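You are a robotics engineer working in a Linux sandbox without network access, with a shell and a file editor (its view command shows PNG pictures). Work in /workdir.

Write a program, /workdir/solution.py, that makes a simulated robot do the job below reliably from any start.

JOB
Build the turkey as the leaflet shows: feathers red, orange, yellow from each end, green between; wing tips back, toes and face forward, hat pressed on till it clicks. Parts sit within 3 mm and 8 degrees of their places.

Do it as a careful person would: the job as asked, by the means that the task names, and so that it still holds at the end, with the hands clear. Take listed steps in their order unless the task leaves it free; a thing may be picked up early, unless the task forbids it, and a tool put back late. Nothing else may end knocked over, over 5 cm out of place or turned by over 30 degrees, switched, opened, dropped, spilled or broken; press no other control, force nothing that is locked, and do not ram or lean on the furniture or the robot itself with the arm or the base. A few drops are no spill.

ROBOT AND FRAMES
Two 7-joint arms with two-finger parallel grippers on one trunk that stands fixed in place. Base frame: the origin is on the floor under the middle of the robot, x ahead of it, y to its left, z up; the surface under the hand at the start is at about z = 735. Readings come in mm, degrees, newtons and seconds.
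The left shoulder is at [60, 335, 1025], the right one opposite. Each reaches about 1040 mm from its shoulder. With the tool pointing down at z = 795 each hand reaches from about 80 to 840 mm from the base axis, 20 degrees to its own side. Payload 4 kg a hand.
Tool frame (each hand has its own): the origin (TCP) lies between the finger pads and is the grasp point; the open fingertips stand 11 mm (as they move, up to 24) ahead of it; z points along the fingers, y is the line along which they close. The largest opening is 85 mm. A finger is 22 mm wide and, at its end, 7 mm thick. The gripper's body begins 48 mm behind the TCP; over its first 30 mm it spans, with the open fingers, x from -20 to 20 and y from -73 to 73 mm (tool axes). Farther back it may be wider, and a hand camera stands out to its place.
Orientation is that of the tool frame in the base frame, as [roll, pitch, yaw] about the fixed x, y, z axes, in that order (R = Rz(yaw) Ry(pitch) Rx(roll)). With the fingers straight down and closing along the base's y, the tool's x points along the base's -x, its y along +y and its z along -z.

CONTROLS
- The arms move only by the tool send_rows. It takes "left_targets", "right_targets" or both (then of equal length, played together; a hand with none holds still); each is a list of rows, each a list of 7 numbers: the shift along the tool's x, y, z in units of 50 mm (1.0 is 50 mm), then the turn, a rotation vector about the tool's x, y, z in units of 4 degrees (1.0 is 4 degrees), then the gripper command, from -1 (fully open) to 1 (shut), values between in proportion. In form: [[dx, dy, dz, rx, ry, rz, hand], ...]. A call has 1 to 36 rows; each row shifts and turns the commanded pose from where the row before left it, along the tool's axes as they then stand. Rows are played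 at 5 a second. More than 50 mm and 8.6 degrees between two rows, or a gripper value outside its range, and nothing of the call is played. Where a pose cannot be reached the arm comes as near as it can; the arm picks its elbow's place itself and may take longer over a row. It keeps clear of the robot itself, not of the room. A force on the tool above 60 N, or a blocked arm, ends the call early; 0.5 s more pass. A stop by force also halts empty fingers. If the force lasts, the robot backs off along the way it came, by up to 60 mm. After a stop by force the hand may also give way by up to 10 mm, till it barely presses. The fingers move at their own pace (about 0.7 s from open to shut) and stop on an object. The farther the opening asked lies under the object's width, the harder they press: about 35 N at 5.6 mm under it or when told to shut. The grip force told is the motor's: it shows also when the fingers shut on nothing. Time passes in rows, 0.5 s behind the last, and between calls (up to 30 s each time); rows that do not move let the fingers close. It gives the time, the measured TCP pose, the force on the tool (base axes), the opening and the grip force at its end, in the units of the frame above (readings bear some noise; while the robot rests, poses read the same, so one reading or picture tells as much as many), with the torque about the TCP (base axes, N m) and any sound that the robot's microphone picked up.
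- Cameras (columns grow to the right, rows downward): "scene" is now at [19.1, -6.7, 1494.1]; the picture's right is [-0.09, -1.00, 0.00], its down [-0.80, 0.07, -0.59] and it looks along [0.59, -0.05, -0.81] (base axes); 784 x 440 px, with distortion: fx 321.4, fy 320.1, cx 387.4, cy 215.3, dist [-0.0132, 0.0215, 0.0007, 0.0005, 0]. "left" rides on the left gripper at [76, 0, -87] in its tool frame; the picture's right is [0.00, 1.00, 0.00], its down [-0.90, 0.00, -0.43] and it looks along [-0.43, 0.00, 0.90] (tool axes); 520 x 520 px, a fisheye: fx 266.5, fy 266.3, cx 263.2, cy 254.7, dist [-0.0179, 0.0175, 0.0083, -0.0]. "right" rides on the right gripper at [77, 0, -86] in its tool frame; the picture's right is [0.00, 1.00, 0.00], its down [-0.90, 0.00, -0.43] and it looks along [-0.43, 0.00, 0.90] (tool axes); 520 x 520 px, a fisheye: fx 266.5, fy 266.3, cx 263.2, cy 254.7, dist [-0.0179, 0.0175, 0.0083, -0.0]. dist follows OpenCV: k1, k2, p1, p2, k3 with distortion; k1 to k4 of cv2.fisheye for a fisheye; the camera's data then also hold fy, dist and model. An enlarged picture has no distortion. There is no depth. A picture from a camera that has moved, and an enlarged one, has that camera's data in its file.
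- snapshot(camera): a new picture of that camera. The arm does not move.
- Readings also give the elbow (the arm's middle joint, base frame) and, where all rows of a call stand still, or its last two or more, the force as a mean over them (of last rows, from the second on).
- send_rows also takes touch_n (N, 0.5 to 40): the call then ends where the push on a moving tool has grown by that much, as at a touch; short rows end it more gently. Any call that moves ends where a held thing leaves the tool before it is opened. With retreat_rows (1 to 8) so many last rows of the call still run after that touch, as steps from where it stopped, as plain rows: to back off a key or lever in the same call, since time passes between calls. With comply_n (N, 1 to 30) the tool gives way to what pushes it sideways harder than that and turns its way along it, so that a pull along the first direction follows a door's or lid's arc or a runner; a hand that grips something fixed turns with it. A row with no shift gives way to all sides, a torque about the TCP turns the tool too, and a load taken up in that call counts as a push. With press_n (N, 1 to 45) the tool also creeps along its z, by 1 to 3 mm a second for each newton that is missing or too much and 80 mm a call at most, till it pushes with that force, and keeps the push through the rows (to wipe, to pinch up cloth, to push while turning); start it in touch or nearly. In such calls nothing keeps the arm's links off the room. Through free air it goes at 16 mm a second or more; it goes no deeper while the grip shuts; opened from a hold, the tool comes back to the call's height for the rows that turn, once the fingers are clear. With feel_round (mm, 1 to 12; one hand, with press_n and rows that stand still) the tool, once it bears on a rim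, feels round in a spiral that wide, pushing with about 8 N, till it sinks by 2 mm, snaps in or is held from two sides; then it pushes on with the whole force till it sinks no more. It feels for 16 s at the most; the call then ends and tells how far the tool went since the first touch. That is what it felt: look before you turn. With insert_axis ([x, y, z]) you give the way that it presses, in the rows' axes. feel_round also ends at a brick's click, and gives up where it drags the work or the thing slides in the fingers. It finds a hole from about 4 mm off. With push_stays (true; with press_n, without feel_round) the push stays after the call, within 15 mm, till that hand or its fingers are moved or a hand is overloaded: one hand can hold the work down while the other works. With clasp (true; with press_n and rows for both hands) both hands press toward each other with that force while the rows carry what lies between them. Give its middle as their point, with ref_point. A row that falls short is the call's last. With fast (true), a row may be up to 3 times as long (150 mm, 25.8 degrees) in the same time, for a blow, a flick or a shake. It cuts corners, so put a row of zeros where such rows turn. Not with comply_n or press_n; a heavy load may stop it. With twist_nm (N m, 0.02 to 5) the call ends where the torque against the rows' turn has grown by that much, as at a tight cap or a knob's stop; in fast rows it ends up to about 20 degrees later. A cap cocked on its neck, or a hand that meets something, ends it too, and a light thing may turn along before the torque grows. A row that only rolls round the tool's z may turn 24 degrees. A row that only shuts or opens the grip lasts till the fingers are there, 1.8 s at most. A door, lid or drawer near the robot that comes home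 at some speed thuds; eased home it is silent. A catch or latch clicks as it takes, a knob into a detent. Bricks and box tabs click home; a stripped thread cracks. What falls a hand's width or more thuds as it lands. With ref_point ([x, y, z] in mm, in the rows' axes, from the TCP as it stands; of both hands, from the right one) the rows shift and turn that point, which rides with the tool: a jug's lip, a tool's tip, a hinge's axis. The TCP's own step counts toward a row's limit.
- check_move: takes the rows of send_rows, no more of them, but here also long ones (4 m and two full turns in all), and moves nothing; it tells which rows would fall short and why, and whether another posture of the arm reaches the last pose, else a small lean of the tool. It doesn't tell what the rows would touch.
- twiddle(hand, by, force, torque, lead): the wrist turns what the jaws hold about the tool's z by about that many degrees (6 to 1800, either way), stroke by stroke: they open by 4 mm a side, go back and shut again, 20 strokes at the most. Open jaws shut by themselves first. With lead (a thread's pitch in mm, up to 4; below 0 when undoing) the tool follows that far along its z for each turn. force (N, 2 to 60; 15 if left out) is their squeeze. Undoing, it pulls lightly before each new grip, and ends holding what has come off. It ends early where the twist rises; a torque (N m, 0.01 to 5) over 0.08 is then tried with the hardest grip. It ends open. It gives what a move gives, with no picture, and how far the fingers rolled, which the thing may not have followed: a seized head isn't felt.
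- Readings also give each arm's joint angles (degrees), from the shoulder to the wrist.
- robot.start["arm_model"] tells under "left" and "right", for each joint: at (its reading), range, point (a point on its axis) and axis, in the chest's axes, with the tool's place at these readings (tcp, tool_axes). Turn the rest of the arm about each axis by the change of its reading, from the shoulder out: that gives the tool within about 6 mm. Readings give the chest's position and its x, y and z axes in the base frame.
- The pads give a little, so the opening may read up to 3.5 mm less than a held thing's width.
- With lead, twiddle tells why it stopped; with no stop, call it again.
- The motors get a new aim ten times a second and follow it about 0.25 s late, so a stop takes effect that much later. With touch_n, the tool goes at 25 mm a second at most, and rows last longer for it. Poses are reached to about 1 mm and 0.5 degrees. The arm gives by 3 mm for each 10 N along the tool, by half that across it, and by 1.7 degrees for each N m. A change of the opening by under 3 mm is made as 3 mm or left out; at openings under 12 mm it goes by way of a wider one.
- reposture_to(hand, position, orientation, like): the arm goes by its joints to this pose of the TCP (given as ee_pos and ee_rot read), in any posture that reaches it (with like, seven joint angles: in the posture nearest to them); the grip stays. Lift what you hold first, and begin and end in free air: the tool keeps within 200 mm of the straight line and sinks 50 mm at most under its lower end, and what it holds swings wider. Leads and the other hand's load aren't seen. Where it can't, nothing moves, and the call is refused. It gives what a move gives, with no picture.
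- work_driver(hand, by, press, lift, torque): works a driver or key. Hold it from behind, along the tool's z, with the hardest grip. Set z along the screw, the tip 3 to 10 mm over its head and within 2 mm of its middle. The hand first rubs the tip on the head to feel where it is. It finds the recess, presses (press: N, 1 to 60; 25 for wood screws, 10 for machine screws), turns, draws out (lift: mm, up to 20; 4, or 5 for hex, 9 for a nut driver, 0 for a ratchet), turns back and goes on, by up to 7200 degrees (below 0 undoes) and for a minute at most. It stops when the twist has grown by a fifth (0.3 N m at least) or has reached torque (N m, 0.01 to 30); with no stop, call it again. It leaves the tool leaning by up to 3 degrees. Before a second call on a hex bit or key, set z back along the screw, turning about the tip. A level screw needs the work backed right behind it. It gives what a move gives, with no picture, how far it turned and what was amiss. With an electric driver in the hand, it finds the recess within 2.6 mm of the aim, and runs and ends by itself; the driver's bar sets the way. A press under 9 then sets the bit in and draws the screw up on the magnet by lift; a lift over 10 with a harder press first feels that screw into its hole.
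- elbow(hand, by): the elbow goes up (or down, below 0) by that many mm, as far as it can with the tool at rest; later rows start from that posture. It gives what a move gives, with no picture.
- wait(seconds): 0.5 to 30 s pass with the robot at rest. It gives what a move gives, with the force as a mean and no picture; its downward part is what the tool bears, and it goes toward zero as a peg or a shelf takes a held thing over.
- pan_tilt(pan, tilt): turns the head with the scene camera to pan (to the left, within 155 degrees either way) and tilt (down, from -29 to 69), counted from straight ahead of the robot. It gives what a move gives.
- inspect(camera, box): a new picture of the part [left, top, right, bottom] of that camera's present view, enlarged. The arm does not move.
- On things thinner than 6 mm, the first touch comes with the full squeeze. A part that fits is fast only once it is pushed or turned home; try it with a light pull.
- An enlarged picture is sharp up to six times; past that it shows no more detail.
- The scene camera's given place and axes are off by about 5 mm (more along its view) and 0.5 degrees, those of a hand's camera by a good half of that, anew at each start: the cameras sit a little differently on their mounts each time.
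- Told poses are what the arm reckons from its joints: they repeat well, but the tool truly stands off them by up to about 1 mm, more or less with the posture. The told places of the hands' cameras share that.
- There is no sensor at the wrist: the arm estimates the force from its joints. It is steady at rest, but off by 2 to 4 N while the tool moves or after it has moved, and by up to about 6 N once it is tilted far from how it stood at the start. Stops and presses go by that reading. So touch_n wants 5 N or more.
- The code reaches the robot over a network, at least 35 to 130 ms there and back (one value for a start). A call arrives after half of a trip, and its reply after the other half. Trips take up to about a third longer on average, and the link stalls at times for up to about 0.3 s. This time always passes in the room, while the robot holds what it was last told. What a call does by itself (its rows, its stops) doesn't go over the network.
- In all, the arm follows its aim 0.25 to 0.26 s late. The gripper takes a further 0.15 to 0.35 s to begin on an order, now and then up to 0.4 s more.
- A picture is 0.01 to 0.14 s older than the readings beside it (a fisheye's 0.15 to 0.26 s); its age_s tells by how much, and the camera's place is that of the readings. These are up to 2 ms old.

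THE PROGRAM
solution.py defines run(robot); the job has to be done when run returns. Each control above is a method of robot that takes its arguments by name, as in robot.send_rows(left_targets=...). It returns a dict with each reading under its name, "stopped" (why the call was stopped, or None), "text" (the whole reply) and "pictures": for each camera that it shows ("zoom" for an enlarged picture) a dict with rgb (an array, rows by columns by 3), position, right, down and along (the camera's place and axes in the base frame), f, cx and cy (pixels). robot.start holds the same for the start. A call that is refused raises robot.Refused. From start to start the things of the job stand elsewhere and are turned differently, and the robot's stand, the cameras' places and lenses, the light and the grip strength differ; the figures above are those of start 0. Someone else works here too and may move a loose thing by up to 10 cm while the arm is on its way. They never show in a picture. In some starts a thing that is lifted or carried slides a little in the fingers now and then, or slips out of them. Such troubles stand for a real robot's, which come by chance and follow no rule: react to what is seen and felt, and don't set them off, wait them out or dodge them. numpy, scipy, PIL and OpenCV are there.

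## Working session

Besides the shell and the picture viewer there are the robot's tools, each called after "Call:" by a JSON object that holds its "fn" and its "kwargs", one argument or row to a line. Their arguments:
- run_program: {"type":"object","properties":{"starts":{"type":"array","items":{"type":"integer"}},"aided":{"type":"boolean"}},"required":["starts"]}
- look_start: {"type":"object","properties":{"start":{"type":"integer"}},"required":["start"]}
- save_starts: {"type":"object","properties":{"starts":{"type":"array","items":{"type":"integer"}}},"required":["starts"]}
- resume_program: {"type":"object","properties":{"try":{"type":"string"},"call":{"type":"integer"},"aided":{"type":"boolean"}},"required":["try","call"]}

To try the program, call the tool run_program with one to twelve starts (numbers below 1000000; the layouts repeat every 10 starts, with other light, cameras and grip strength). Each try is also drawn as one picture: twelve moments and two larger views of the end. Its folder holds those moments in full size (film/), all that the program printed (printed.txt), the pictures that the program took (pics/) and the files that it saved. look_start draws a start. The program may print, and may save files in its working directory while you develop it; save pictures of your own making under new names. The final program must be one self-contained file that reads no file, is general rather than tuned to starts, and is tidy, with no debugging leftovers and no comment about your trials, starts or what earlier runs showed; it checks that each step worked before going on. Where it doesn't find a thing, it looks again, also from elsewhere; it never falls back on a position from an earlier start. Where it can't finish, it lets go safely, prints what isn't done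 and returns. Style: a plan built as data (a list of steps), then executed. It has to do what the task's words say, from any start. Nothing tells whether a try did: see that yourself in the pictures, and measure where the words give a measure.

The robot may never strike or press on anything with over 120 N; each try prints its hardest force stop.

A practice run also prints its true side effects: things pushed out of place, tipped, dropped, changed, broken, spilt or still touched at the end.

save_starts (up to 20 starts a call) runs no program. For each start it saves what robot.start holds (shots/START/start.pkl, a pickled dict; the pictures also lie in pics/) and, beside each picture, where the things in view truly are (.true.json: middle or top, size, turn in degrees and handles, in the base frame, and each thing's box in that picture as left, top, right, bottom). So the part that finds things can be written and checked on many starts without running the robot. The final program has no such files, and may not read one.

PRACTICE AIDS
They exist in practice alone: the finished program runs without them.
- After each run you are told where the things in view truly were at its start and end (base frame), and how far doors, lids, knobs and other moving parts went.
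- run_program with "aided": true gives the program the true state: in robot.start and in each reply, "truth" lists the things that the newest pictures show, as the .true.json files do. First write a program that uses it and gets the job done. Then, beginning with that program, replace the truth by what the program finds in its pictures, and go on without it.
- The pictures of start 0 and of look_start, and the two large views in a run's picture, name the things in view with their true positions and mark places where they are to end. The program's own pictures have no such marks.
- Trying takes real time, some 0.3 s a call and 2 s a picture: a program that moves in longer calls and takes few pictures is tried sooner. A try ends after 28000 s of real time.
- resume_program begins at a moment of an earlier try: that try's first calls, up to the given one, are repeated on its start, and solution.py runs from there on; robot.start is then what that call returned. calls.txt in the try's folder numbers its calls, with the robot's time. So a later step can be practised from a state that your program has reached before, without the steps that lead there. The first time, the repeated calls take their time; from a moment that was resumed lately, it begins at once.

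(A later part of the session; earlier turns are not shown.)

View /workdir/dev/m.png

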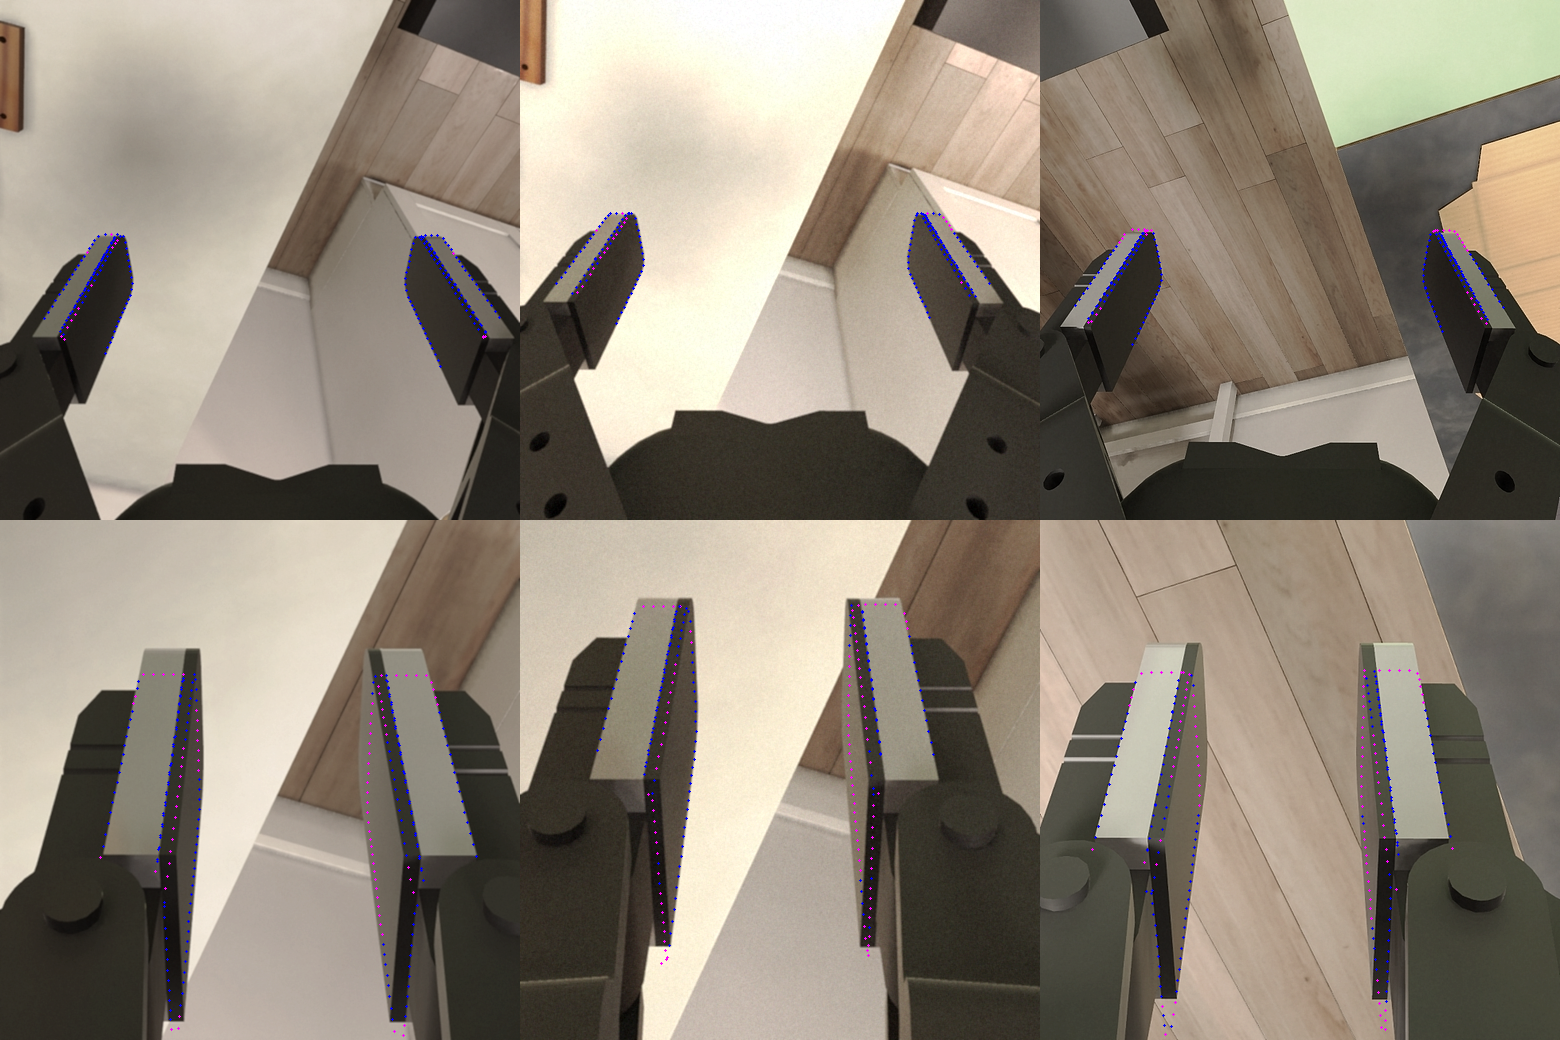

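```bash
cd /workdir && wc -l src/*.py dev/*.py && cat src/a_geometry.py src/b_mesh.py
```

```text
   79 src/a_geometry.py
  158 src/b_mesh.py
  146 src/c_parts.py
  318 src/d_vision.py
  142 src/e_arm.py
   57 dev/ba0.py
   78 dev/base.py
   20 dev/exp_collect.py
   21 dev/kin0.py
   21 dev/lib.py
   15 dev/mont.py
   19 dev/rect.py
    9 dev/sf1.py
   31 dev/sf2.py
   24 dev/sf3.py
   35 dev/sf4.py
  154 dev/shapefit.py
    8 dev/showlog.py
   53 dev/t_col.py
   43 dev/t_find.py
   15 dev/t_pads.py
 1446 total
"""Builds the table turkey as its leaflet shows.

Every part is a small polygon model.  Parts are found by matching the models' edges to
camera pictures, carried over on paths that are checked against the arm's joints and the
things on the table, lined up with their places by eye, and pushed home by feel.
Lengths are in mm, angles in degrees; a pose is a 4 x 4 matrix.
"""
import functools
import itertools
import math
from dataclasses import dataclass, field, replace

import cv2
import numpy as np
from scipy.spatial.transform import Rotation

# ----------------------------------------------------------------------------- poses

UP = np.array([0.0, 0.0, 1.0])


def shift(x=0.0, y=0.0, z=0.0):
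    pose = np.eye(4)
    pose[:3, 3] = x, y, z
    return pose


def turn(x=0.0, y=0.0, z=0.0):
    """The rotation by a rotation vector in degrees."""
    pose = np.eye(4)
    pose[:3, :3] = cv2.Rodrigues(np.radians(np.array([x, y, z], float)))[0]
    return pose


def nudge(vector):
    """The pose made of a shift and a rotation vector."""
    return shift(*vector[:3]) @ turn(*vector[3:])


def difference(start, end):
    """The nudge, in the axes of start, that leads to end."""
    step = inverse(start) @ end
    return np.r_[step[:3, 3], Rotation.from_matrix(step[:3, :3]).as_rotvec(degrees=True)]


def inverse(pose):
    back = np.eye(4)
    back[:3, :3] = pose[:3, :3].T
    back[:3, 3] = -pose[:3, :3].T @ pose[:3, 3]
    return back


def apply(pose, points):
    return np.asarray(points, float) @ pose[:3, :3].T + pose[:3, 3]


def placed(pose, position):
    """The pose's orientation at another position."""
    moved = pose.copy()
    moved[:3, 3] = position
    return moved


def heading(pose):
    return math.degrees(math.atan2(pose[1, 0], pose[0, 0]))


def wrap(angle):
    return (angle + 180.0) % 360.0 - 180.0


def norm(vectors):
    return np.linalg.norm(vectors, axis=-1)


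def unit(vectors):
    return vectors / np.maximum(norm(vectors), 1e-12)[..., None]


# ----------------------------------------------------------------------------- polygon models

UNKNOWN = (math.nan,) * 3
COLOURS = {"mat": (172, 190, 160), "disc": (234, 211, 158), "wood": (210, 175, 115), "bark": (96, 72, 51),
           "brown": (127, 82, 55), "tan": (171, 122, 68), "cream": (223, 215, 180), "white": (220, 219, 206),
           "red": (170, 50, 38), "orange": (208, 106, 38), "yellow": (222, 182, 45), "green": (98, 128, 55),
           "black": (50, 48, 45), "steel": (120, 120, 115), "hole": (55, 31, 19), "shade": (130, 122, 99),
           "ochre": (110, 80, 15), "rust": (110, 45, 12), "any": UNKNOWN}
TONE_AXES = np.array([[1 / 3, 1 / 3, 1 / 3], [0.7, -0.7, 0.0], [0.25, 0.25, -0.5]], np.float32)


def tone_of(rgb):
    """Lightness, redness and yellowness on a log scale, where a change of light is a mere offset."""
    return np.log(np.asarray(rgb, np.float32) + 20) @ TONE_AXES.T


def triangulate(points, normal):
    """Cuts a plane polygon into triangles by clipping ears."""
    def left_of(a, b, c):
        return np.cross(points[b] - points[a], points[c] - points[a]) @ normal

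    rest, triangles = list(range(len(points))), []
    while len(rest) > 3:
        for k in range(len(rest)):
            a, b, c = rest[k - 2], rest[k - 1], rest[k]
            others = [i for i in rest if i not in (a, b, c)]
            covered = (left_of(a, b, others) > 0) & (left_of(b, c, others) > 0) & (left_of(c, a, others) > 0)
            if left_of(a, b, c) >= 0 and not covered.any():
                break
        triangles.append((a, b, c))
        rest.remove(b)
    return triangles + [tuple(rest)]


def loft(rings, colour):
    """A solid through a stack of polygons, each counter-clockwise seen from the next."""
    rings = np.array(rings, float)
    count, n = rings.shape[:2]
    faces = [[r * n + i, r * n + (i + 1) % n, (r + 1) * n + (i + 1) % n, (r + 1) * n + i]
             for r in range(count - 1) for i in range(n)]
    faces += [list(range(n - 1, -1, -1)), list(range((count - 1) * n, count * n))]
    return rings.reshape(-1, 3), faces, colour


def level(outline, z):
    return [(x, y, z) for x, y in outline]


def prism(outline, low, high, colour):
    return loft([level(outline, low), level(outline, high)], colour)


def patch(outline, z, colour):
    """A flat mark that faces up: a hole's mouth or paint."""
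    return np.array(level(outline, z + 0.02)), [list(range(len(outline)))], colour


def moved(piece, pose):
    return (apply(pose, piece[0]), *piece[1:])


def circle(radius, x=0.0, y=0.0, n=24):
    return [(x + radius * math.cos(a), y + radius * math.sin(a)) for a in np.arange(n) * 2 * math.pi / n]


def rectangle(width, depth, x=0.0, y=0.0):
    return [(x + i * width / 2, y + j * depth / 2) for i, j in ((-1, -1), (1, -1), (1, 1), (-1, 1))]


def mirrored(half):
    """A whole outline from its right half, given from the bottom up."""
    return list(half) + [(-x, y) for x, y in reversed(half) if x > 0]


def lathe(profile, colour, n=24):
    return loft([level(circle(radius, n=n), z) for radius, z in profile], colour)


def slab(outline, thickness, colour):
    """An outline in x and z, cut from a board."""
    return moved(prism(outline, -thickness / 2, thickness / 2, colour), turn(90))


def painted(outline, depth, colour):
    """A mark in x and z on the face at y = -depth."""
    return moved(patch(outline, depth, colour), turn(90))


def box(low, high, colour):
    (x, y, _), (width, depth, _) = np.add(low, high) / 2, np.subtract(high, low)
    return prism(rectangle(width, depth, x, y), low[2], high[2], colour)


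def square_peg(width, depth, low, high, chamfer, colour):
    tip = rectangle(width - 2 * chamfer, depth - 2 * chamfer)
    return loft([level(rectangle(width, depth), low), level(rectangle(width, depth), high - chamfer),
                 level(tip, high)], colour)


class Mesh:
    """Pieces joined into one rigid model, with the edges that can show in a picture."""

    def __init__(self, pieces):
        self.vertices = np.concatenate([piece[0] for piece in pieces])
        normals, colours, triangles, owners, edges, first = [], [], [], [], {}, 0
        for points, faces, colour in pieces:
            for face in faces:
                corners = points[face]
                normal = unit(np.cross(corners, np.roll(corners, -1, 0)).sum(0))
                index = [first + i for i in face]
                for triangle in triangulate(corners, normal):
                    triangles.append([index[i] for i in triangle])
                    owners.append(len(normals))
                for a, b in zip(index, index[1:] + index[:1]):
                    edges.setdefault((min(a, b), max(a, b)), []).append(len(normals))
                normals.append(normal)
                colours.append(colour)
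            first += len(points)
        self.normals, self.colours = np.array(normals), np.array(colours)
        self.tones = np.array([tone_of(COLOURS[colour]) for colour in colours])
        self.triangles, self.owners = np.array(triangles), np.array(owners)
        self.edges = np.array(list(edges))
        self.sides = np.array([(faces[0], faces[-1]) for faces in edges.values()])
        self.rims = self.sides[:, 0] == self.sides[:, 1]
        self.creases = (self.normals[self.sides[:, 0]] * self.normals[self.sides[:, 1]]).sum(1) < 0.6
        self.rough = (self.colours[self.sides] == "bark").any(1)
        low, high = self.vertices.min(0), self.vertices.max(0)
        self.middle, self.size = (low + high) / 2, high - low
        self.radius = norm(self.vertices - self.middle).max()

    def depths(self, eye, rays):
        """How far along each unit ray from the eye the model is first met, and on which face."""
        depth, face = np.full(len(rays), np.inf), np.zeros(len(rays), int)
        centre = self.middle - eye
        near = np.flatnonzero((rays @ centre) ** 2 > centre @ centre - self.radius ** 2)
        if len(near):
            corners = self.vertices[self.triangles] - eye
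            offsets = (corners[:, 0] * self.normals[self.owners]).sum(1)
            front = offsets < -1e-6
            corners, offsets, owners = corners[front], offsets[front], self.owners[front]
            walls = np.cross(corners, np.roll(corners, 1, 1))
            inside = np.all([rays[near] @ walls[:, k].T >= 0 for k in range(3)], 0)
            hits = np.where(inside, offsets / np.minimum(rays[near] @ self.normals[owners].T, -1e-12), np.inf)
            if len(owners):
                depth[near], face[near] = hits.min(1), owners[hits.argmin(1)]
        return depth, face

    def surface(self, spacing):
        """Points all over the model, about that far apart."""
        points = [self.vertices]
        for a, b, c in self.vertices[self.triangles]:
            n = math.ceil(max(norm(b - a), norm(c - a), norm(c - b)) / spacing * 1.5)
            u, v = (grid.ravel() / n for grid in np.mgrid[:n + 1, :n + 1])
            points.append((a + np.outer(u, b - a) + np.outer(v, c - a))[u + v <= 1.0001])
        points = np.concatenate(points)
        return points[np.unique(np.round(points / spacing), axis=0, return_index=True)[1]]
```

```bash
cd /workdir && cat src/c_parts.py
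```

```text
# ----------------------------------------------------------------------------- the kit
# Each part stands on z = 0 and faces -y, as it does in the finished turkey.

LOG_TOP, PEG_X, PEG_Y, SLOT_Y, SLOT_DEPTH = 22.0, 17.0, -17.7, 46.3, 14.0
FAN_CENTRE, FAN_RADIUS, FAN_STEP, SOCKET_DEPTH = 52.0, 56.0, 22.0, 18.0
RACK_TOP, RACK_FLOOR = 21.0, 5.0
RACK_SLOTS = [(-44, -28), (0, -28), (44, -28), (-66, 28), (-22, 28), (22, 28), (66, 28)]
FEATHER_COLOURS = ["red", "orange", "yellow", "green", "yellow", "orange", "red"]
LEAFLET_SIZE, LEAFLET_LEAN = (422.0, 301.0), 30.0


def socket(index):
    """The axes of a socket of the tail block, with their origin in the middle of the fan."""
    return shift(z=FAN_CENTRE) @ turn(y=(3 - index) * FAN_STEP)


def log_pieces():
    peg = lathe([(4, LOG_TOP), (4, 64.8), (2.8, 66)], "wood", 16)
    return [prism(circle(84, n=36), 0, LOG_TOP, "bark"), patch(circle(80.4, n=60), LOG_TOP, "disc"),
            patch(rectangle(56.8, 24.8, y=SLOT_Y), LOG_TOP + 0.02, "hole"),
            moved(peg, shift(-PEG_X, PEG_Y)), moved(peg, shift(PEG_X, PEG_Y))]


def block_pieces():
    arc = [(FAN_RADIUS * math.sin(a), FAN_CENTRE + FAN_RADIUS * math.cos(a))
           for a in np.radians(np.linspace(88, 0, 17))]
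    mouth = patch(rectangle(12.5, 6.5), FAN_RADIUS, "hole")
    return [slab(mirrored([(27, 0), (28, 1), (28, 14), (50, 33.5)] + arc), 24, "brown"),
            *(moved(mouth, socket(index)) for index in range(7))]


def feather_pieces(colour):
    half = [(5.2, 0), (6, 1), (6, 20), (10.5, 38.5), (13, 54), (13.9, 66), (12.4, 77), (8, 88), (0, 96)]
    return [slab(mirrored(half), 6, colour)]


def rack_pieces():
    return [prism(rectangle(175, 91), 0, RACK_TOP, "wood")]


def full_rack_pieces():
    feather, = feather_pieces("orange")
    return rack_pieces() + [moved(feather, shift(x, y, RACK_FLOOR)) for x, y in RACK_SLOTS]


def foot_pieces():
    half = [(0, -35.4), (0.8, -35), (5, -25.1), (13.2, -30.3), (13.9, -29.5), (11, -8), (11, 5), (6, 11)]
    return [prism(mirrored(half), 0, 10, "orange"), patch(circle(4.6), 10, "rust"),
            moved(patch(circle(4.6), 0, "rust"), turn(180))]


def bead_pieces():
    profile = [(8.55, 0), (10, 2), (11.05, 5), (11.05, 13), (10, 16), (8.55, 18)]
    return [lathe(profile, "yellow"), patch(circle(4.6), 18, "ochre"),
            moved(patch(circle(4.6), 0, "ochre"), turn(180))]


def body_pieces():
    side_peg = square_peg(8, 8, 29, 44, 1.2, "wood")
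    belly = [(18.2 * x, 26.6 + 20.4 * z) for x, z in circle(1, n=32)]
    return [slab(mirrored([(25.5, 0), (29, 7), (29, 41.5), (24.9, 50.2), (16.8, 56)]), 36, "brown"),
            square_peg(12, 12, 56, 78, 1.2, "wood"), painted(belly, 18.1, "cream"),
            *(moved(side_peg, shift(z=30) @ turn(y=angle)) for angle in (-90, 90))]


def wing_pieces():
    outline = [(-8, 0), (24, 0), (38, 8.7), (38.6, 10), (30.5, 13), (34.9, 19), (35, 20.1), (24, 22),
               (25.6, 26.8), (25.7, 28.1), (4, 33), (-9, 31), (-15, 23), (-15, 10)]
    hole = painted(rectangle(8.9, 8.9, y=18), 6, "shade")
    return [moved(piece, turn(z=90)) for piece in (slab(outline, 12, "cream"), hole, moved(hole, turn(z=180)))]


def collar_pieces():
    scallop = [(16 + 6.2 * math.cos(a), 6.2 * math.sin(a)) for a in np.radians([-57, -28.5, 0, 28.5])]
    outline = np.concatenate([apply(turn(z=30 * k), level(scallop, 0))[:, :2] for k in range(12)])
    return [prism(outline, 0, 8, "white"), patch(rectangle(13, 13), 8, "shade"),
            moved(patch(rectangle(13, 13), 0, "shade"), turn(180))]


def head_pieces():
    half = [(13, 0), (13, 21.1), (16, 24.7), (18.6, 30), (19, 36.4), (18, 41.4), (15.1, 46.9), (10.3, 51)]
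    beak = loft([level(circle(5, y=31, n=4), 13), level(circle(1, y=31, n=4), 23.7)], "yellow")
    eyes = [painted(circle(radius, x, 40.25, 16), depth, colour) for x in (-7.5, 7.5)
            for radius, depth, colour in ((4.77, 13.5, "white"), (2.4, 13.8, "black"))]
    return [slab(mirrored(half), 26, "tan"), lathe([(3, 51), (3, 58.8), (1.8, 60)], "wood", 16),
            moved(beak, turn(90)), *eyes]


def hat_pieces():
    return [lathe([(20, 0), (20, 3.5)], "black"), lathe([(13, 3.5), (13, 10)], "orange"),
            lathe([(12.95, 10), (11.5, 28)], "black")]


def leaflet_pieces():
    width, height = LEAFLET_SIZE
    return [moved(box((-width / 2, 0, 0), (width / 2, 2, height), "white"), turn(-LEAFLET_LEAN))]


def spun(count, flip=None):
    """The poses that leave a shape as it was: turns about z, and each of them turned over."""
    turns = [turn(z=360 * k / count) for k in range(count)]
    return turns + ([pose @ shift(z=flip) @ turn(y=180) for pose in turns] if flip else [])


@dataclass(eq=False)
class Kind:
    name: str
    mesh: Mesh
    colour: str
    twins: list = field(default_factory=lambda: spun(1))

    def cloud(self):
        return self.mesh.surface(min(3.0 + self.mesh.radius / 40, 8.0))


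LOG = Kind("log slice", Mesh(log_pieces()), "disc")
BLOCK = Kind("tail block", Mesh(block_pieces()), "brown", spun(2))
FEATHERS = {colour: Kind(f"{colour} feather", Mesh(feather_pieces(colour)), colour, spun(2))
            for colour in ("red", "orange", "yellow", "green")}
FOOT = Kind("foot", Mesh(foot_pieces()), "orange", spun(1, flip=10))
BEAD = Kind("bead", Mesh(bead_pieces()), "yellow", spun(24, flip=18))
BODY = Kind("body", Mesh(body_pieces()), "brown")
WING = Kind("wing", Mesh(wing_pieces()), "cream")
COLLAR = Kind("collar", Mesh(collar_pieces()), "white", spun(4, flip=8))
HEAD = Kind("head", Mesh(head_pieces()), "tan")
HAT = Kind("hat", Mesh(hat_pieces()), "black", spun(24))
RACK = Kind("rack", Mesh(rack_pieces()), "wood")
FULL_RACK = Kind("rack", Mesh(full_rack_pieces()), "wood")
LEAFLET = Kind("leaflet", Mesh(leaflet_pieces()), "white")


@dataclass(eq=False)
class Thing:
    kind: Kind
    pose: np.ndarray

    @property
    def middle(self):
        return apply(self.pose, self.kind.mesh.middle)

    @property
    def cloud(self):
        return apply(self.pose, self.kind.cloud)
```

```bash
cd /workdir && cat src/d_vision.py
```

```text
# ----------------------------------------------------------------------------- matching models to pictures

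MAT = tone_of(COLOURS["mat"])
HUE_WEIGHT = np.array([1.0, 3.0, 2.0], np.float32)
SEARCH = 13


@dataclass(eq=False)
class View:
    """A picture without distortion; spread tells how far its camera may be from the given pose."""
    tones: np.ndarray
    pose: np.ndarray
    f: float
    centre: np.ndarray
    spread: tuple = (0.01,) * 6

    @property
    def eye(self):
        return self.pose[:3, 3]

    def project(self, points):
        local = apply(inverse(self.pose), points)
        return local[..., :2] / np.maximum(local[..., 2:], 1.0) * self.f + self.centre

    def rays(self, pixels):
        flat = (np.asarray(pixels) - self.centre) / self.f
        return unit(np.concatenate([flat, np.ones_like(flat[..., :1])], -1)) @ self.pose[:3, :3].T

    def at_height(self, pixels, z):
        rays = self.rays(pixels)
        return self.eye + rays * (z - self.eye[2]) / np.minimum(rays[..., 2:], -0.05)

    def scale_at(self, point):
        return self.f / max(apply(inverse(self.pose), point)[2], 40.0)

    def shows(self, pixels, margin=3):
        return ((pixels > margin) & (pixels < np.array(self.tones.shape[1::-1]) - 1 - margin)).all(-1)

    def read(self, pixels):
        grid = np.asarray(pixels, np.float32).reshape(-1, pixels.shape[-2], 2)
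        tones = cv2.remap(self.tones, grid, None, cv2.INTER_LINEAR, borderMode=cv2.BORDER_REPLICATE)
        return tones.reshape(*pixels.shape[:-1], -1)

    def around(self, point, radius, scale):
        """The part of the picture round a point, at no more than that many pixels per mm."""
        size = np.array(self.tones.shape[1::-1])
        middle, half = self.project(point), 1.3 * radius * self.scale_at(point)
        low = np.clip(middle - half, 0, size - 16).astype(int)
        high = np.clip(middle + half, low + 16, size).astype(int)
        factor = min(scale / self.scale_at(point), 1.0)
        factor = max(factor, 4 / (high - low).min())
        tones = cv2.resize(self.tones[low[1]:high[1], low[0]:high[0]], None, fx=factor, fy=factor,
                           interpolation=cv2.INTER_AREA)
        return View(cv2.GaussianBlur(tones, (0, 0), 0.8), self.pose, self.f * factor,
                    (self.centre - low + 0.5) * factor - 0.5, self.spread)


def cast(view, pixels, scene):
    """What should show at these pixels: its depth, which thing of the scene it is, and its tone."""
    rays = view.rays(pixels)
    depth, owner, tones = np.full(len(rays), np.inf), np.full(len(rays), -1), np.tile(MAT, (len(rays), 1))
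    for index, thing in enumerate(scene):
        mesh, axes = thing.kind.mesh, thing.pose[:3, :3]
        met, face = mesh.depths((view.eye - thing.pose[:3, 3]) @ axes, rays @ axes)
        nearer = met < depth
        if nearer.any():
            depth[nearer], owner[nearer], tones[nearer] = met[nearer], index, mesh.tones[face[nearer]]
            tones[nearer, 0] -= 0.3 * (1 - np.maximum(mesh.normals[face[nearer]] @ axes[2], -0.5))
    return depth, owner, tones


@dataclass
class Edges:
    """Points on the edges of a thing that a view should show, and the change of tone across each."""
    points: np.ndarray
    pixels: np.ndarray
    normals: np.ndarray
    contrast: np.ndarray
    weights: np.ndarray


def edges_of(thing, view, scene, most=260):
    mesh = thing.kind.mesh
    ends = mesh.vertices[mesh.edges]
    facing = ((apply(inverse(thing.pose), view.eye) - ends[:, :1]) * mesh.normals[mesh.sides]).sum(2) > 0
    shown = (facing[:, 0] != facing[:, 1]) | (facing.all(1) & (mesh.rims | mesh.creases))
    ends = apply(thing.pose, ends[shown])
    spans = np.diff(view.project(ends), axis=1)[:, 0]
    lengths = np.minimum(norm(spans), 1500.0)
    marks = np.arange(1.0, lengths.sum(), 2.0)
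    edge = np.searchsorted(np.cumsum(lengths), marks)
    share = (np.cumsum(lengths)[edge] - marks) / lengths[edge]
    points = ends[edge, 1] + (ends[edge, 0] - ends[edge, 1]) * share[:, None]
    chosen = np.flatnonzero(view.shows(view.project(points)))
    stride = math.ceil(len(chosen) / most) or 1
    points, edge = points[chosen[::stride]], edge[chosen[::stride]]
    pixels, normals = view.project(points), unit(spans[edge])[:, ::-1] * (-1, 1)
    depth, _, tones = cast(view, np.concatenate([pixels, pixels + 1.5 * normals, pixels - 1.5 * normals]), scene)
    _, ahead, behind = np.split(tones, 3)
    contrast = np.nan_to_num(ahead - behind) * HUE_WEIGHT
    weights = np.clip(norm(contrast) / 0.3, 0.3, 1.0) * np.where(mesh.rough[shown][edge], 0.1, 1.0)
    weights *= 2.0 * stride / view.scale_at(thing.middle)
    free = depth[:len(points)] > norm(points - view.eye) - 0.6
    return Edges(points[free], pixels[free], normals[free], contrast[free], weights[free])


def edge_peaks(edges, view, reach):
    """Looks across each edge for steps of tone: where they lie, in pixels, and how well they suit."""
    steps = np.arange(-reach - 3.0, reach + 4)
    across = edges.pixels[:, None] + steps[:, None] * edges.normals[:, None]
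    along = edges.normals[:, None, ::-1] * (-1.5, 1.5)
    line = (view.read(across - along) + view.read(across) + view.read(across + along)) / 3
    slope = norm(line[:, 3:-1] - line[:, 1:-3])
    before, peak, after = slope[:, :-2], slope[:, 1:-1], slope[:, 2:]
    places = steps[3:-3] + 0.5 * (before - after) / np.minimum(before - 2 * peak + after, -1e-6)
    change = (line[:, 5:-1] - line[:, 1:-5]) * HUE_WEIGHT
    expected = np.repeat(edges.contrast[:, None], change.shape[1], 1)
    expected[..., 0] += np.clip(change[..., 0] - expected[..., 0], -0.25, 0.25)
    agreement = np.maximum((unit(change) * unit(expected)).sum(2), 0)
    suits = agreement ** 3 * np.minimum(norm(change) / (0.3 * norm(expected) + 1e-6), 1)
    found = (peak > before) & (peak >= after) & view.shows(across[:, 3:-3], 1)
    return np.where(found, places, 0), np.where(found, suits * peak ** 2 / (peak ** 2 + 0.04 ** 2), 0)


@dataclass(eq=False)
class Play:
    """Things that may be off together, by about spread: mm along and degrees about the frame's axes."""
    things: list
    frame: np.ndarray
    spread: tuple


def levers(frame, points, gradients):
    """How the pixels across the edges follow a nudge of a frame that carries the points."""
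    gradients = gradients @ frame[:3, :3]
    return np.c_[gradients, np.radians(np.cross(apply(inverse(frame), points), gradients))]


def fit(views, plays, scene, reaches=(8.0, 3.0, 1.2)):
    """Moves things and cameras till the edges of the models lie on those of the pictures."""
    things = list(dict.fromkeys(thing for play in plays for thing in play.things))
    stiffness = np.concatenate([item.spread for item in plays + views]) ** -2.0
    total = np.zeros(len(stiffness))
    for reach in reaches:
        rows = []
        for (index, whole), thing in itertools.product(enumerate(views, len(plays)), things):
            view = whole.around(thing.middle, thing.kind.mesh.radius + 2 * reach, (SEARCH - 2) / reach)
            edges = edges_of(thing, view, scene)
            if not len(edges.points):
                continue
            local = apply(inverse(view.pose), edges.points)
            gradients = np.c_[edges.normals, -(edges.normals * local[:, :2]).sum(1) / local[:, 2]]
            gradients = gradients * view.f / local[:, 2:] @ view.pose[:3, :3].T
            slopes = np.zeros((len(local), len(total) // 6, 6))
            slopes[:, index] = -levers(view.pose, edges.points, gradients)
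            for k, play in enumerate(plays):
                if thing in play.things:
                    slopes[:, k] = levers(play.frame, edges.points, gradients)
            scale = view.scale_at(thing.middle)
            rows.append((slopes.reshape(len(local), -1), *edge_peaks(edges, view, SEARCH), edges.weights / 6,
                         np.full(len(local), min(reach * scale, SEARCH)),
                         np.full(len(local), math.hypot(0.35, 0.12 * scale))))
        if not rows:
            return
        slopes, places, suits, weights, radii, noise = (np.concatenate(column) for column in zip(*rows))
        step = np.zeros(len(total))
        for narrowing in np.geomspace(0.6, 0.15, 12):
            width = np.maximum(radii * narrowing, 0.8)
            pulls = suits * np.exp(-0.5 * ((places - (slopes @ step)[:, None]) / width[:, None]) ** 2)
            trust = weights / (pulls.sum(1) + 0.15) / (noise ** 2 + (0.2 * width) ** 2)
            step = np.linalg.solve(slopes.T * (trust * pulls.sum(1)) @ slopes + np.diag(stiffness),
                                   slopes.T @ (trust * (pulls * places).sum(1)) - stiffness * total)
        total += step
        for play, vector in zip(plays, step.reshape(-1, 6)):
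            motion = play.frame @ nudge(vector) @ inverse(play.frame)
            play.frame = motion @ play.frame
            for thing in play.things:
                thing.pose = motion @ thing.pose
        for view, vector in zip(views, step.reshape(-1, 6)[len(plays):]):
            view.pose = view.pose @ nudge(vector)


def support(thing, views, scene, slack=0.6):
    """The share of the thing's visible edges that the pictures confirm."""
    confirmed, expected = 0.0, 8.0
    for whole in views:
        view = whole.around(thing.middle, thing.kind.mesh.radius + 5, 2 / slack)
        edges = edges_of(thing, view, scene)
        if len(edges.points):
            places, suits = edge_peaks(edges, view, 4)
            width = max(slack * view.scale_at(thing.middle), 1.0)
            confirmed += edges.weights @ (suits * np.exp(-0.5 * (places / width) ** 2)).max(1)
            expected += edges.weights.sum()
    return confirmed / expected


def likeness(tones, expected):
    """How well tones, taken relative to the mat's, suit the expected ones."""
    tolerance = np.array([0.3, 0.05, 0.05]) + np.array([0.15, 0.2, 0.2]) * abs(expected)
    return np.exp(-0.5 * (((tones - expected) / tolerance) ** 2).sum(-1))


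def bareness(tones):
    """How much tones, taken relative to the mat's, look like the mat in light or shade."""
    return np.exp(-0.5 * ((tones[..., 0] / 0.45) ** 2 + (np.maximum(tones[..., 1], 0) / 0.035) ** 2
                          + (tones[..., 2] / 0.12) ** 2))


def colouring(thing, whole, scene):
    """How well the picture's colours suit the thing's faces."""
    view = whole.around(thing.middle, thing.kind.mesh.radius, 30 / thing.kind.mesh.radius)
    pixels = np.stack(np.meshgrid(*(np.arange(1.0, n - 1, 2) for n in view.tones.shape[1::-1])), -1).reshape(-1, 2)
    _, owner, tones = cast(view, pixels, scene)
    own = (owner == scene.index(thing)) & ~np.isnan(tones[:, 0])
    if own.sum() < 8 or own.all():
        return 0.0
    misfit = view.read(pixels) - tones
    light = np.nanmedian(misfit[owner < 0] if (owner < 0).sum() > 20 else misfit, 0)
    return likeness(tones[own] + misfit[own] - light - MAT, tones[own] - MAT).mean()


def standing(kind, rest, yaw, middle, table):
    """The pose of a part that lies on the table that way up, with its middle over that point."""
    pose = turn(z=yaw) @ rest
    corners = apply(pose, kind.mesh.vertices)
    return placed(pose, np.r_[middle[:2] - apply(pose, kind.mesh.middle)[:2], table - corners[:, 2].min()])


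def proposals(kind, whole, poses, scene, reach):
    """Slides the model over the picture from each of the poses; gives the best poses first."""
    middle = apply(poses[0], kind.mesh.middle)
    view = whole.around(middle, kind.mesh.radius + reach, max(26 / kind.mesh.radius, 0.3))
    slopes = np.stack(np.gradient(cv2.GaussianBlur(view.tones * HUE_WEIGHT, (0, 0), 1.0), axis=(1, 0)), -2)
    slopes = slopes.reshape(*slopes.shape[:2], 6)
    span = math.ceil(reach * view.scale_at(middle))
    slopes = np.pad(slopes / (norm(slopes)[..., None] + 0.04), ((span, span), (span, span), (0, 0)))
    windows = np.lib.stride_tricks.sliding_window_view(slopes.astype(np.float32), (2 * span + 1,) * 2, (0, 1))
    results = []
    for pose in poses:
        thing = Thing(kind, pose)
        edges = edges_of(thing, view, scene + [thing], 120)
        sure = edges.contrast / np.maximum(norm(edges.contrast), 0.25)[:, None] * edges.weights[:, None]
        wanted = (edges.normals[:, :, None] * sure[:, None]).reshape(-1, 6)
        columns, rows = np.round(edges.pixels).astype(int).T
        scores = np.tensordot(wanted.astype(np.float32), windows[rows, columns], 2)
        offset = np.array(np.unravel_index(scores.argmax(), scores.shape))[::-1] - span
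        spot = view.at_height(view.project(thing.middle) + offset, thing.middle[2])
        results.append((scores.max() / (norm(wanted).sum() + 0.3 * kind.mesh.radius),
                        shift(*(spot - thing.middle)) @ pose))
    return [pose for _, pose in sorted(results, key=lambda result: -result[0])]


def gap(kind, pose, other):
    """The distance and the angle between two poses of a part, not counting its symmetries."""
    steps = inverse(pose) @ other @ np.array(kind.twins)
    angles = np.degrees(np.arccos(np.clip((np.trace(steps, axis1=1, axis2=2) - 2) / 2, -1, 1)))
    return norm(apply(steps[angles.argmin()], kind.mesh.middle) - kind.mesh.middle), angles.min()


def on_table(thing, doubt=5.0):
    return Play([thing], shift(*thing.middle), (doubt, doubt, 0.8, 0.15, 0.15, 2 * doubt))


def recognise(kind, view, poses, scene, reach, tries=4):
    """The best match for a part near the given poses, and its rating between 0 and 1."""
    starts, best = [], (0.0, None)
    for pose in proposals(kind, view, poses, scene, reach):
        if len(starts) < tries and all(gap(kind, pose, other)[1] > 25 for other in starts):
            starts.append(pose)
    coarse = min(kind.mesh.radius / 5, 12.0)
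    for pose in starts:
        thing, steady = Thing(kind, pose), replace(view, spread=(0.01,) * 6)
        fit([steady], [on_table(thing)], scene + [thing], (coarse, 3.0, 1.5))
        rating = support(thing, [steady], scene + [thing], 0.8) * colouring(thing, steady, scene + [thing]) ** 0.5
        if rating > best[0]:
            best = rating, thing
    return best


def sightings(kind, view, scene, table, allowed, most):
    """Spots on the table where the picture has a blot of the part's colour, best first."""
    middle = view.at_height(np.array(view.tones.shape[1::-1]) / 2, table)
    small = view.around(middle, 1e4, 7 / min(kind.mesh.radius, 30))
    radius = kind.mesh.radius * small.scale_at(middle)
    pixels = np.stack(np.meshgrid(*(np.arange(n) for n in small.tones.shape[1::-1])), -1)
    known = (cast(small, pixels.reshape(-1, 2), scene)[1] >= 0).reshape(pixels.shape[:2]).astype(np.uint8)
    open_ground = (cv2.dilate(known, None) == 0) & allowed(small.at_height(pixels, table))
    if not open_ground.any():
        return []
    mat = overall = np.median(small.tones[open_ground], 0)
    for _ in range(2):
        bare = (bareness(small.tones - mat) * open_ground)[..., None]
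        sums = cv2.GaussianBlur(np.dstack([small.tones * bare, bare]), (0, 0), 14)
        mat = (sums[..., :3] + 0.01 * overall) / (sums[..., 3:] + 0.01)
    colour = likeness(small.tones - mat, tone_of(COLOURS[kind.colour]) - MAT - (0.1, 0, 0))
    colour *= (1 - bareness(small.tones - mat)) * open_ground
    heat = cv2.GaussianBlur(colour, (0, 0), 0.4 * radius) - cv2.GaussianBlur(colour, (0, 0), radius)
    peaks = (heat == cv2.dilate(heat, np.ones((int(radius) | 1,) * 2))) & (heat > 0.01)
    return small.at_height(pixels[peaks][np.argsort(-heat[peaks])[:most]], table + kind.mesh.middle[2])


def mat_outline(view, table):
    """The corners of the green mat that lies in front of the robot."""
    ahead = np.array([(x, y, table) for x in range(350, 700, 10) for y in range(-400, 150, 10)], float)
    mat = np.median(view.read(view.project(ahead)), 0)
    mask = (bareness(cv2.GaussianBlur(view.tones, (0, 0), 1.5) - mat) > 0.3).astype(np.uint8)
    mask = cv2.morphologyEx(mask, cv2.MORPH_OPEN, np.ones((7, 7), np.uint8))
    border = max(cv2.findContours(mask, cv2.RETR_EXTERNAL, cv2.CHAIN_APPROX_NONE)[0], key=cv2.contourArea)
    return cv2.boxPoints(cv2.minAreaRect(view.at_height(border[:, 0], table)[:, :2].astype(np.float32)))


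def inside_by(corners, points):
    """How far points lie inside a convex outline, seen from above."""
    inward = unit(np.roll(corners, -1, 0) - corners)[:, ::-1] * (-1, 1)
    inward *= np.sign(inward[0] @ (corners.mean(0) - corners[0]))
    return ((np.asarray(points)[..., None, :2] - corners) * inward).sum(-1).min(-1)
```

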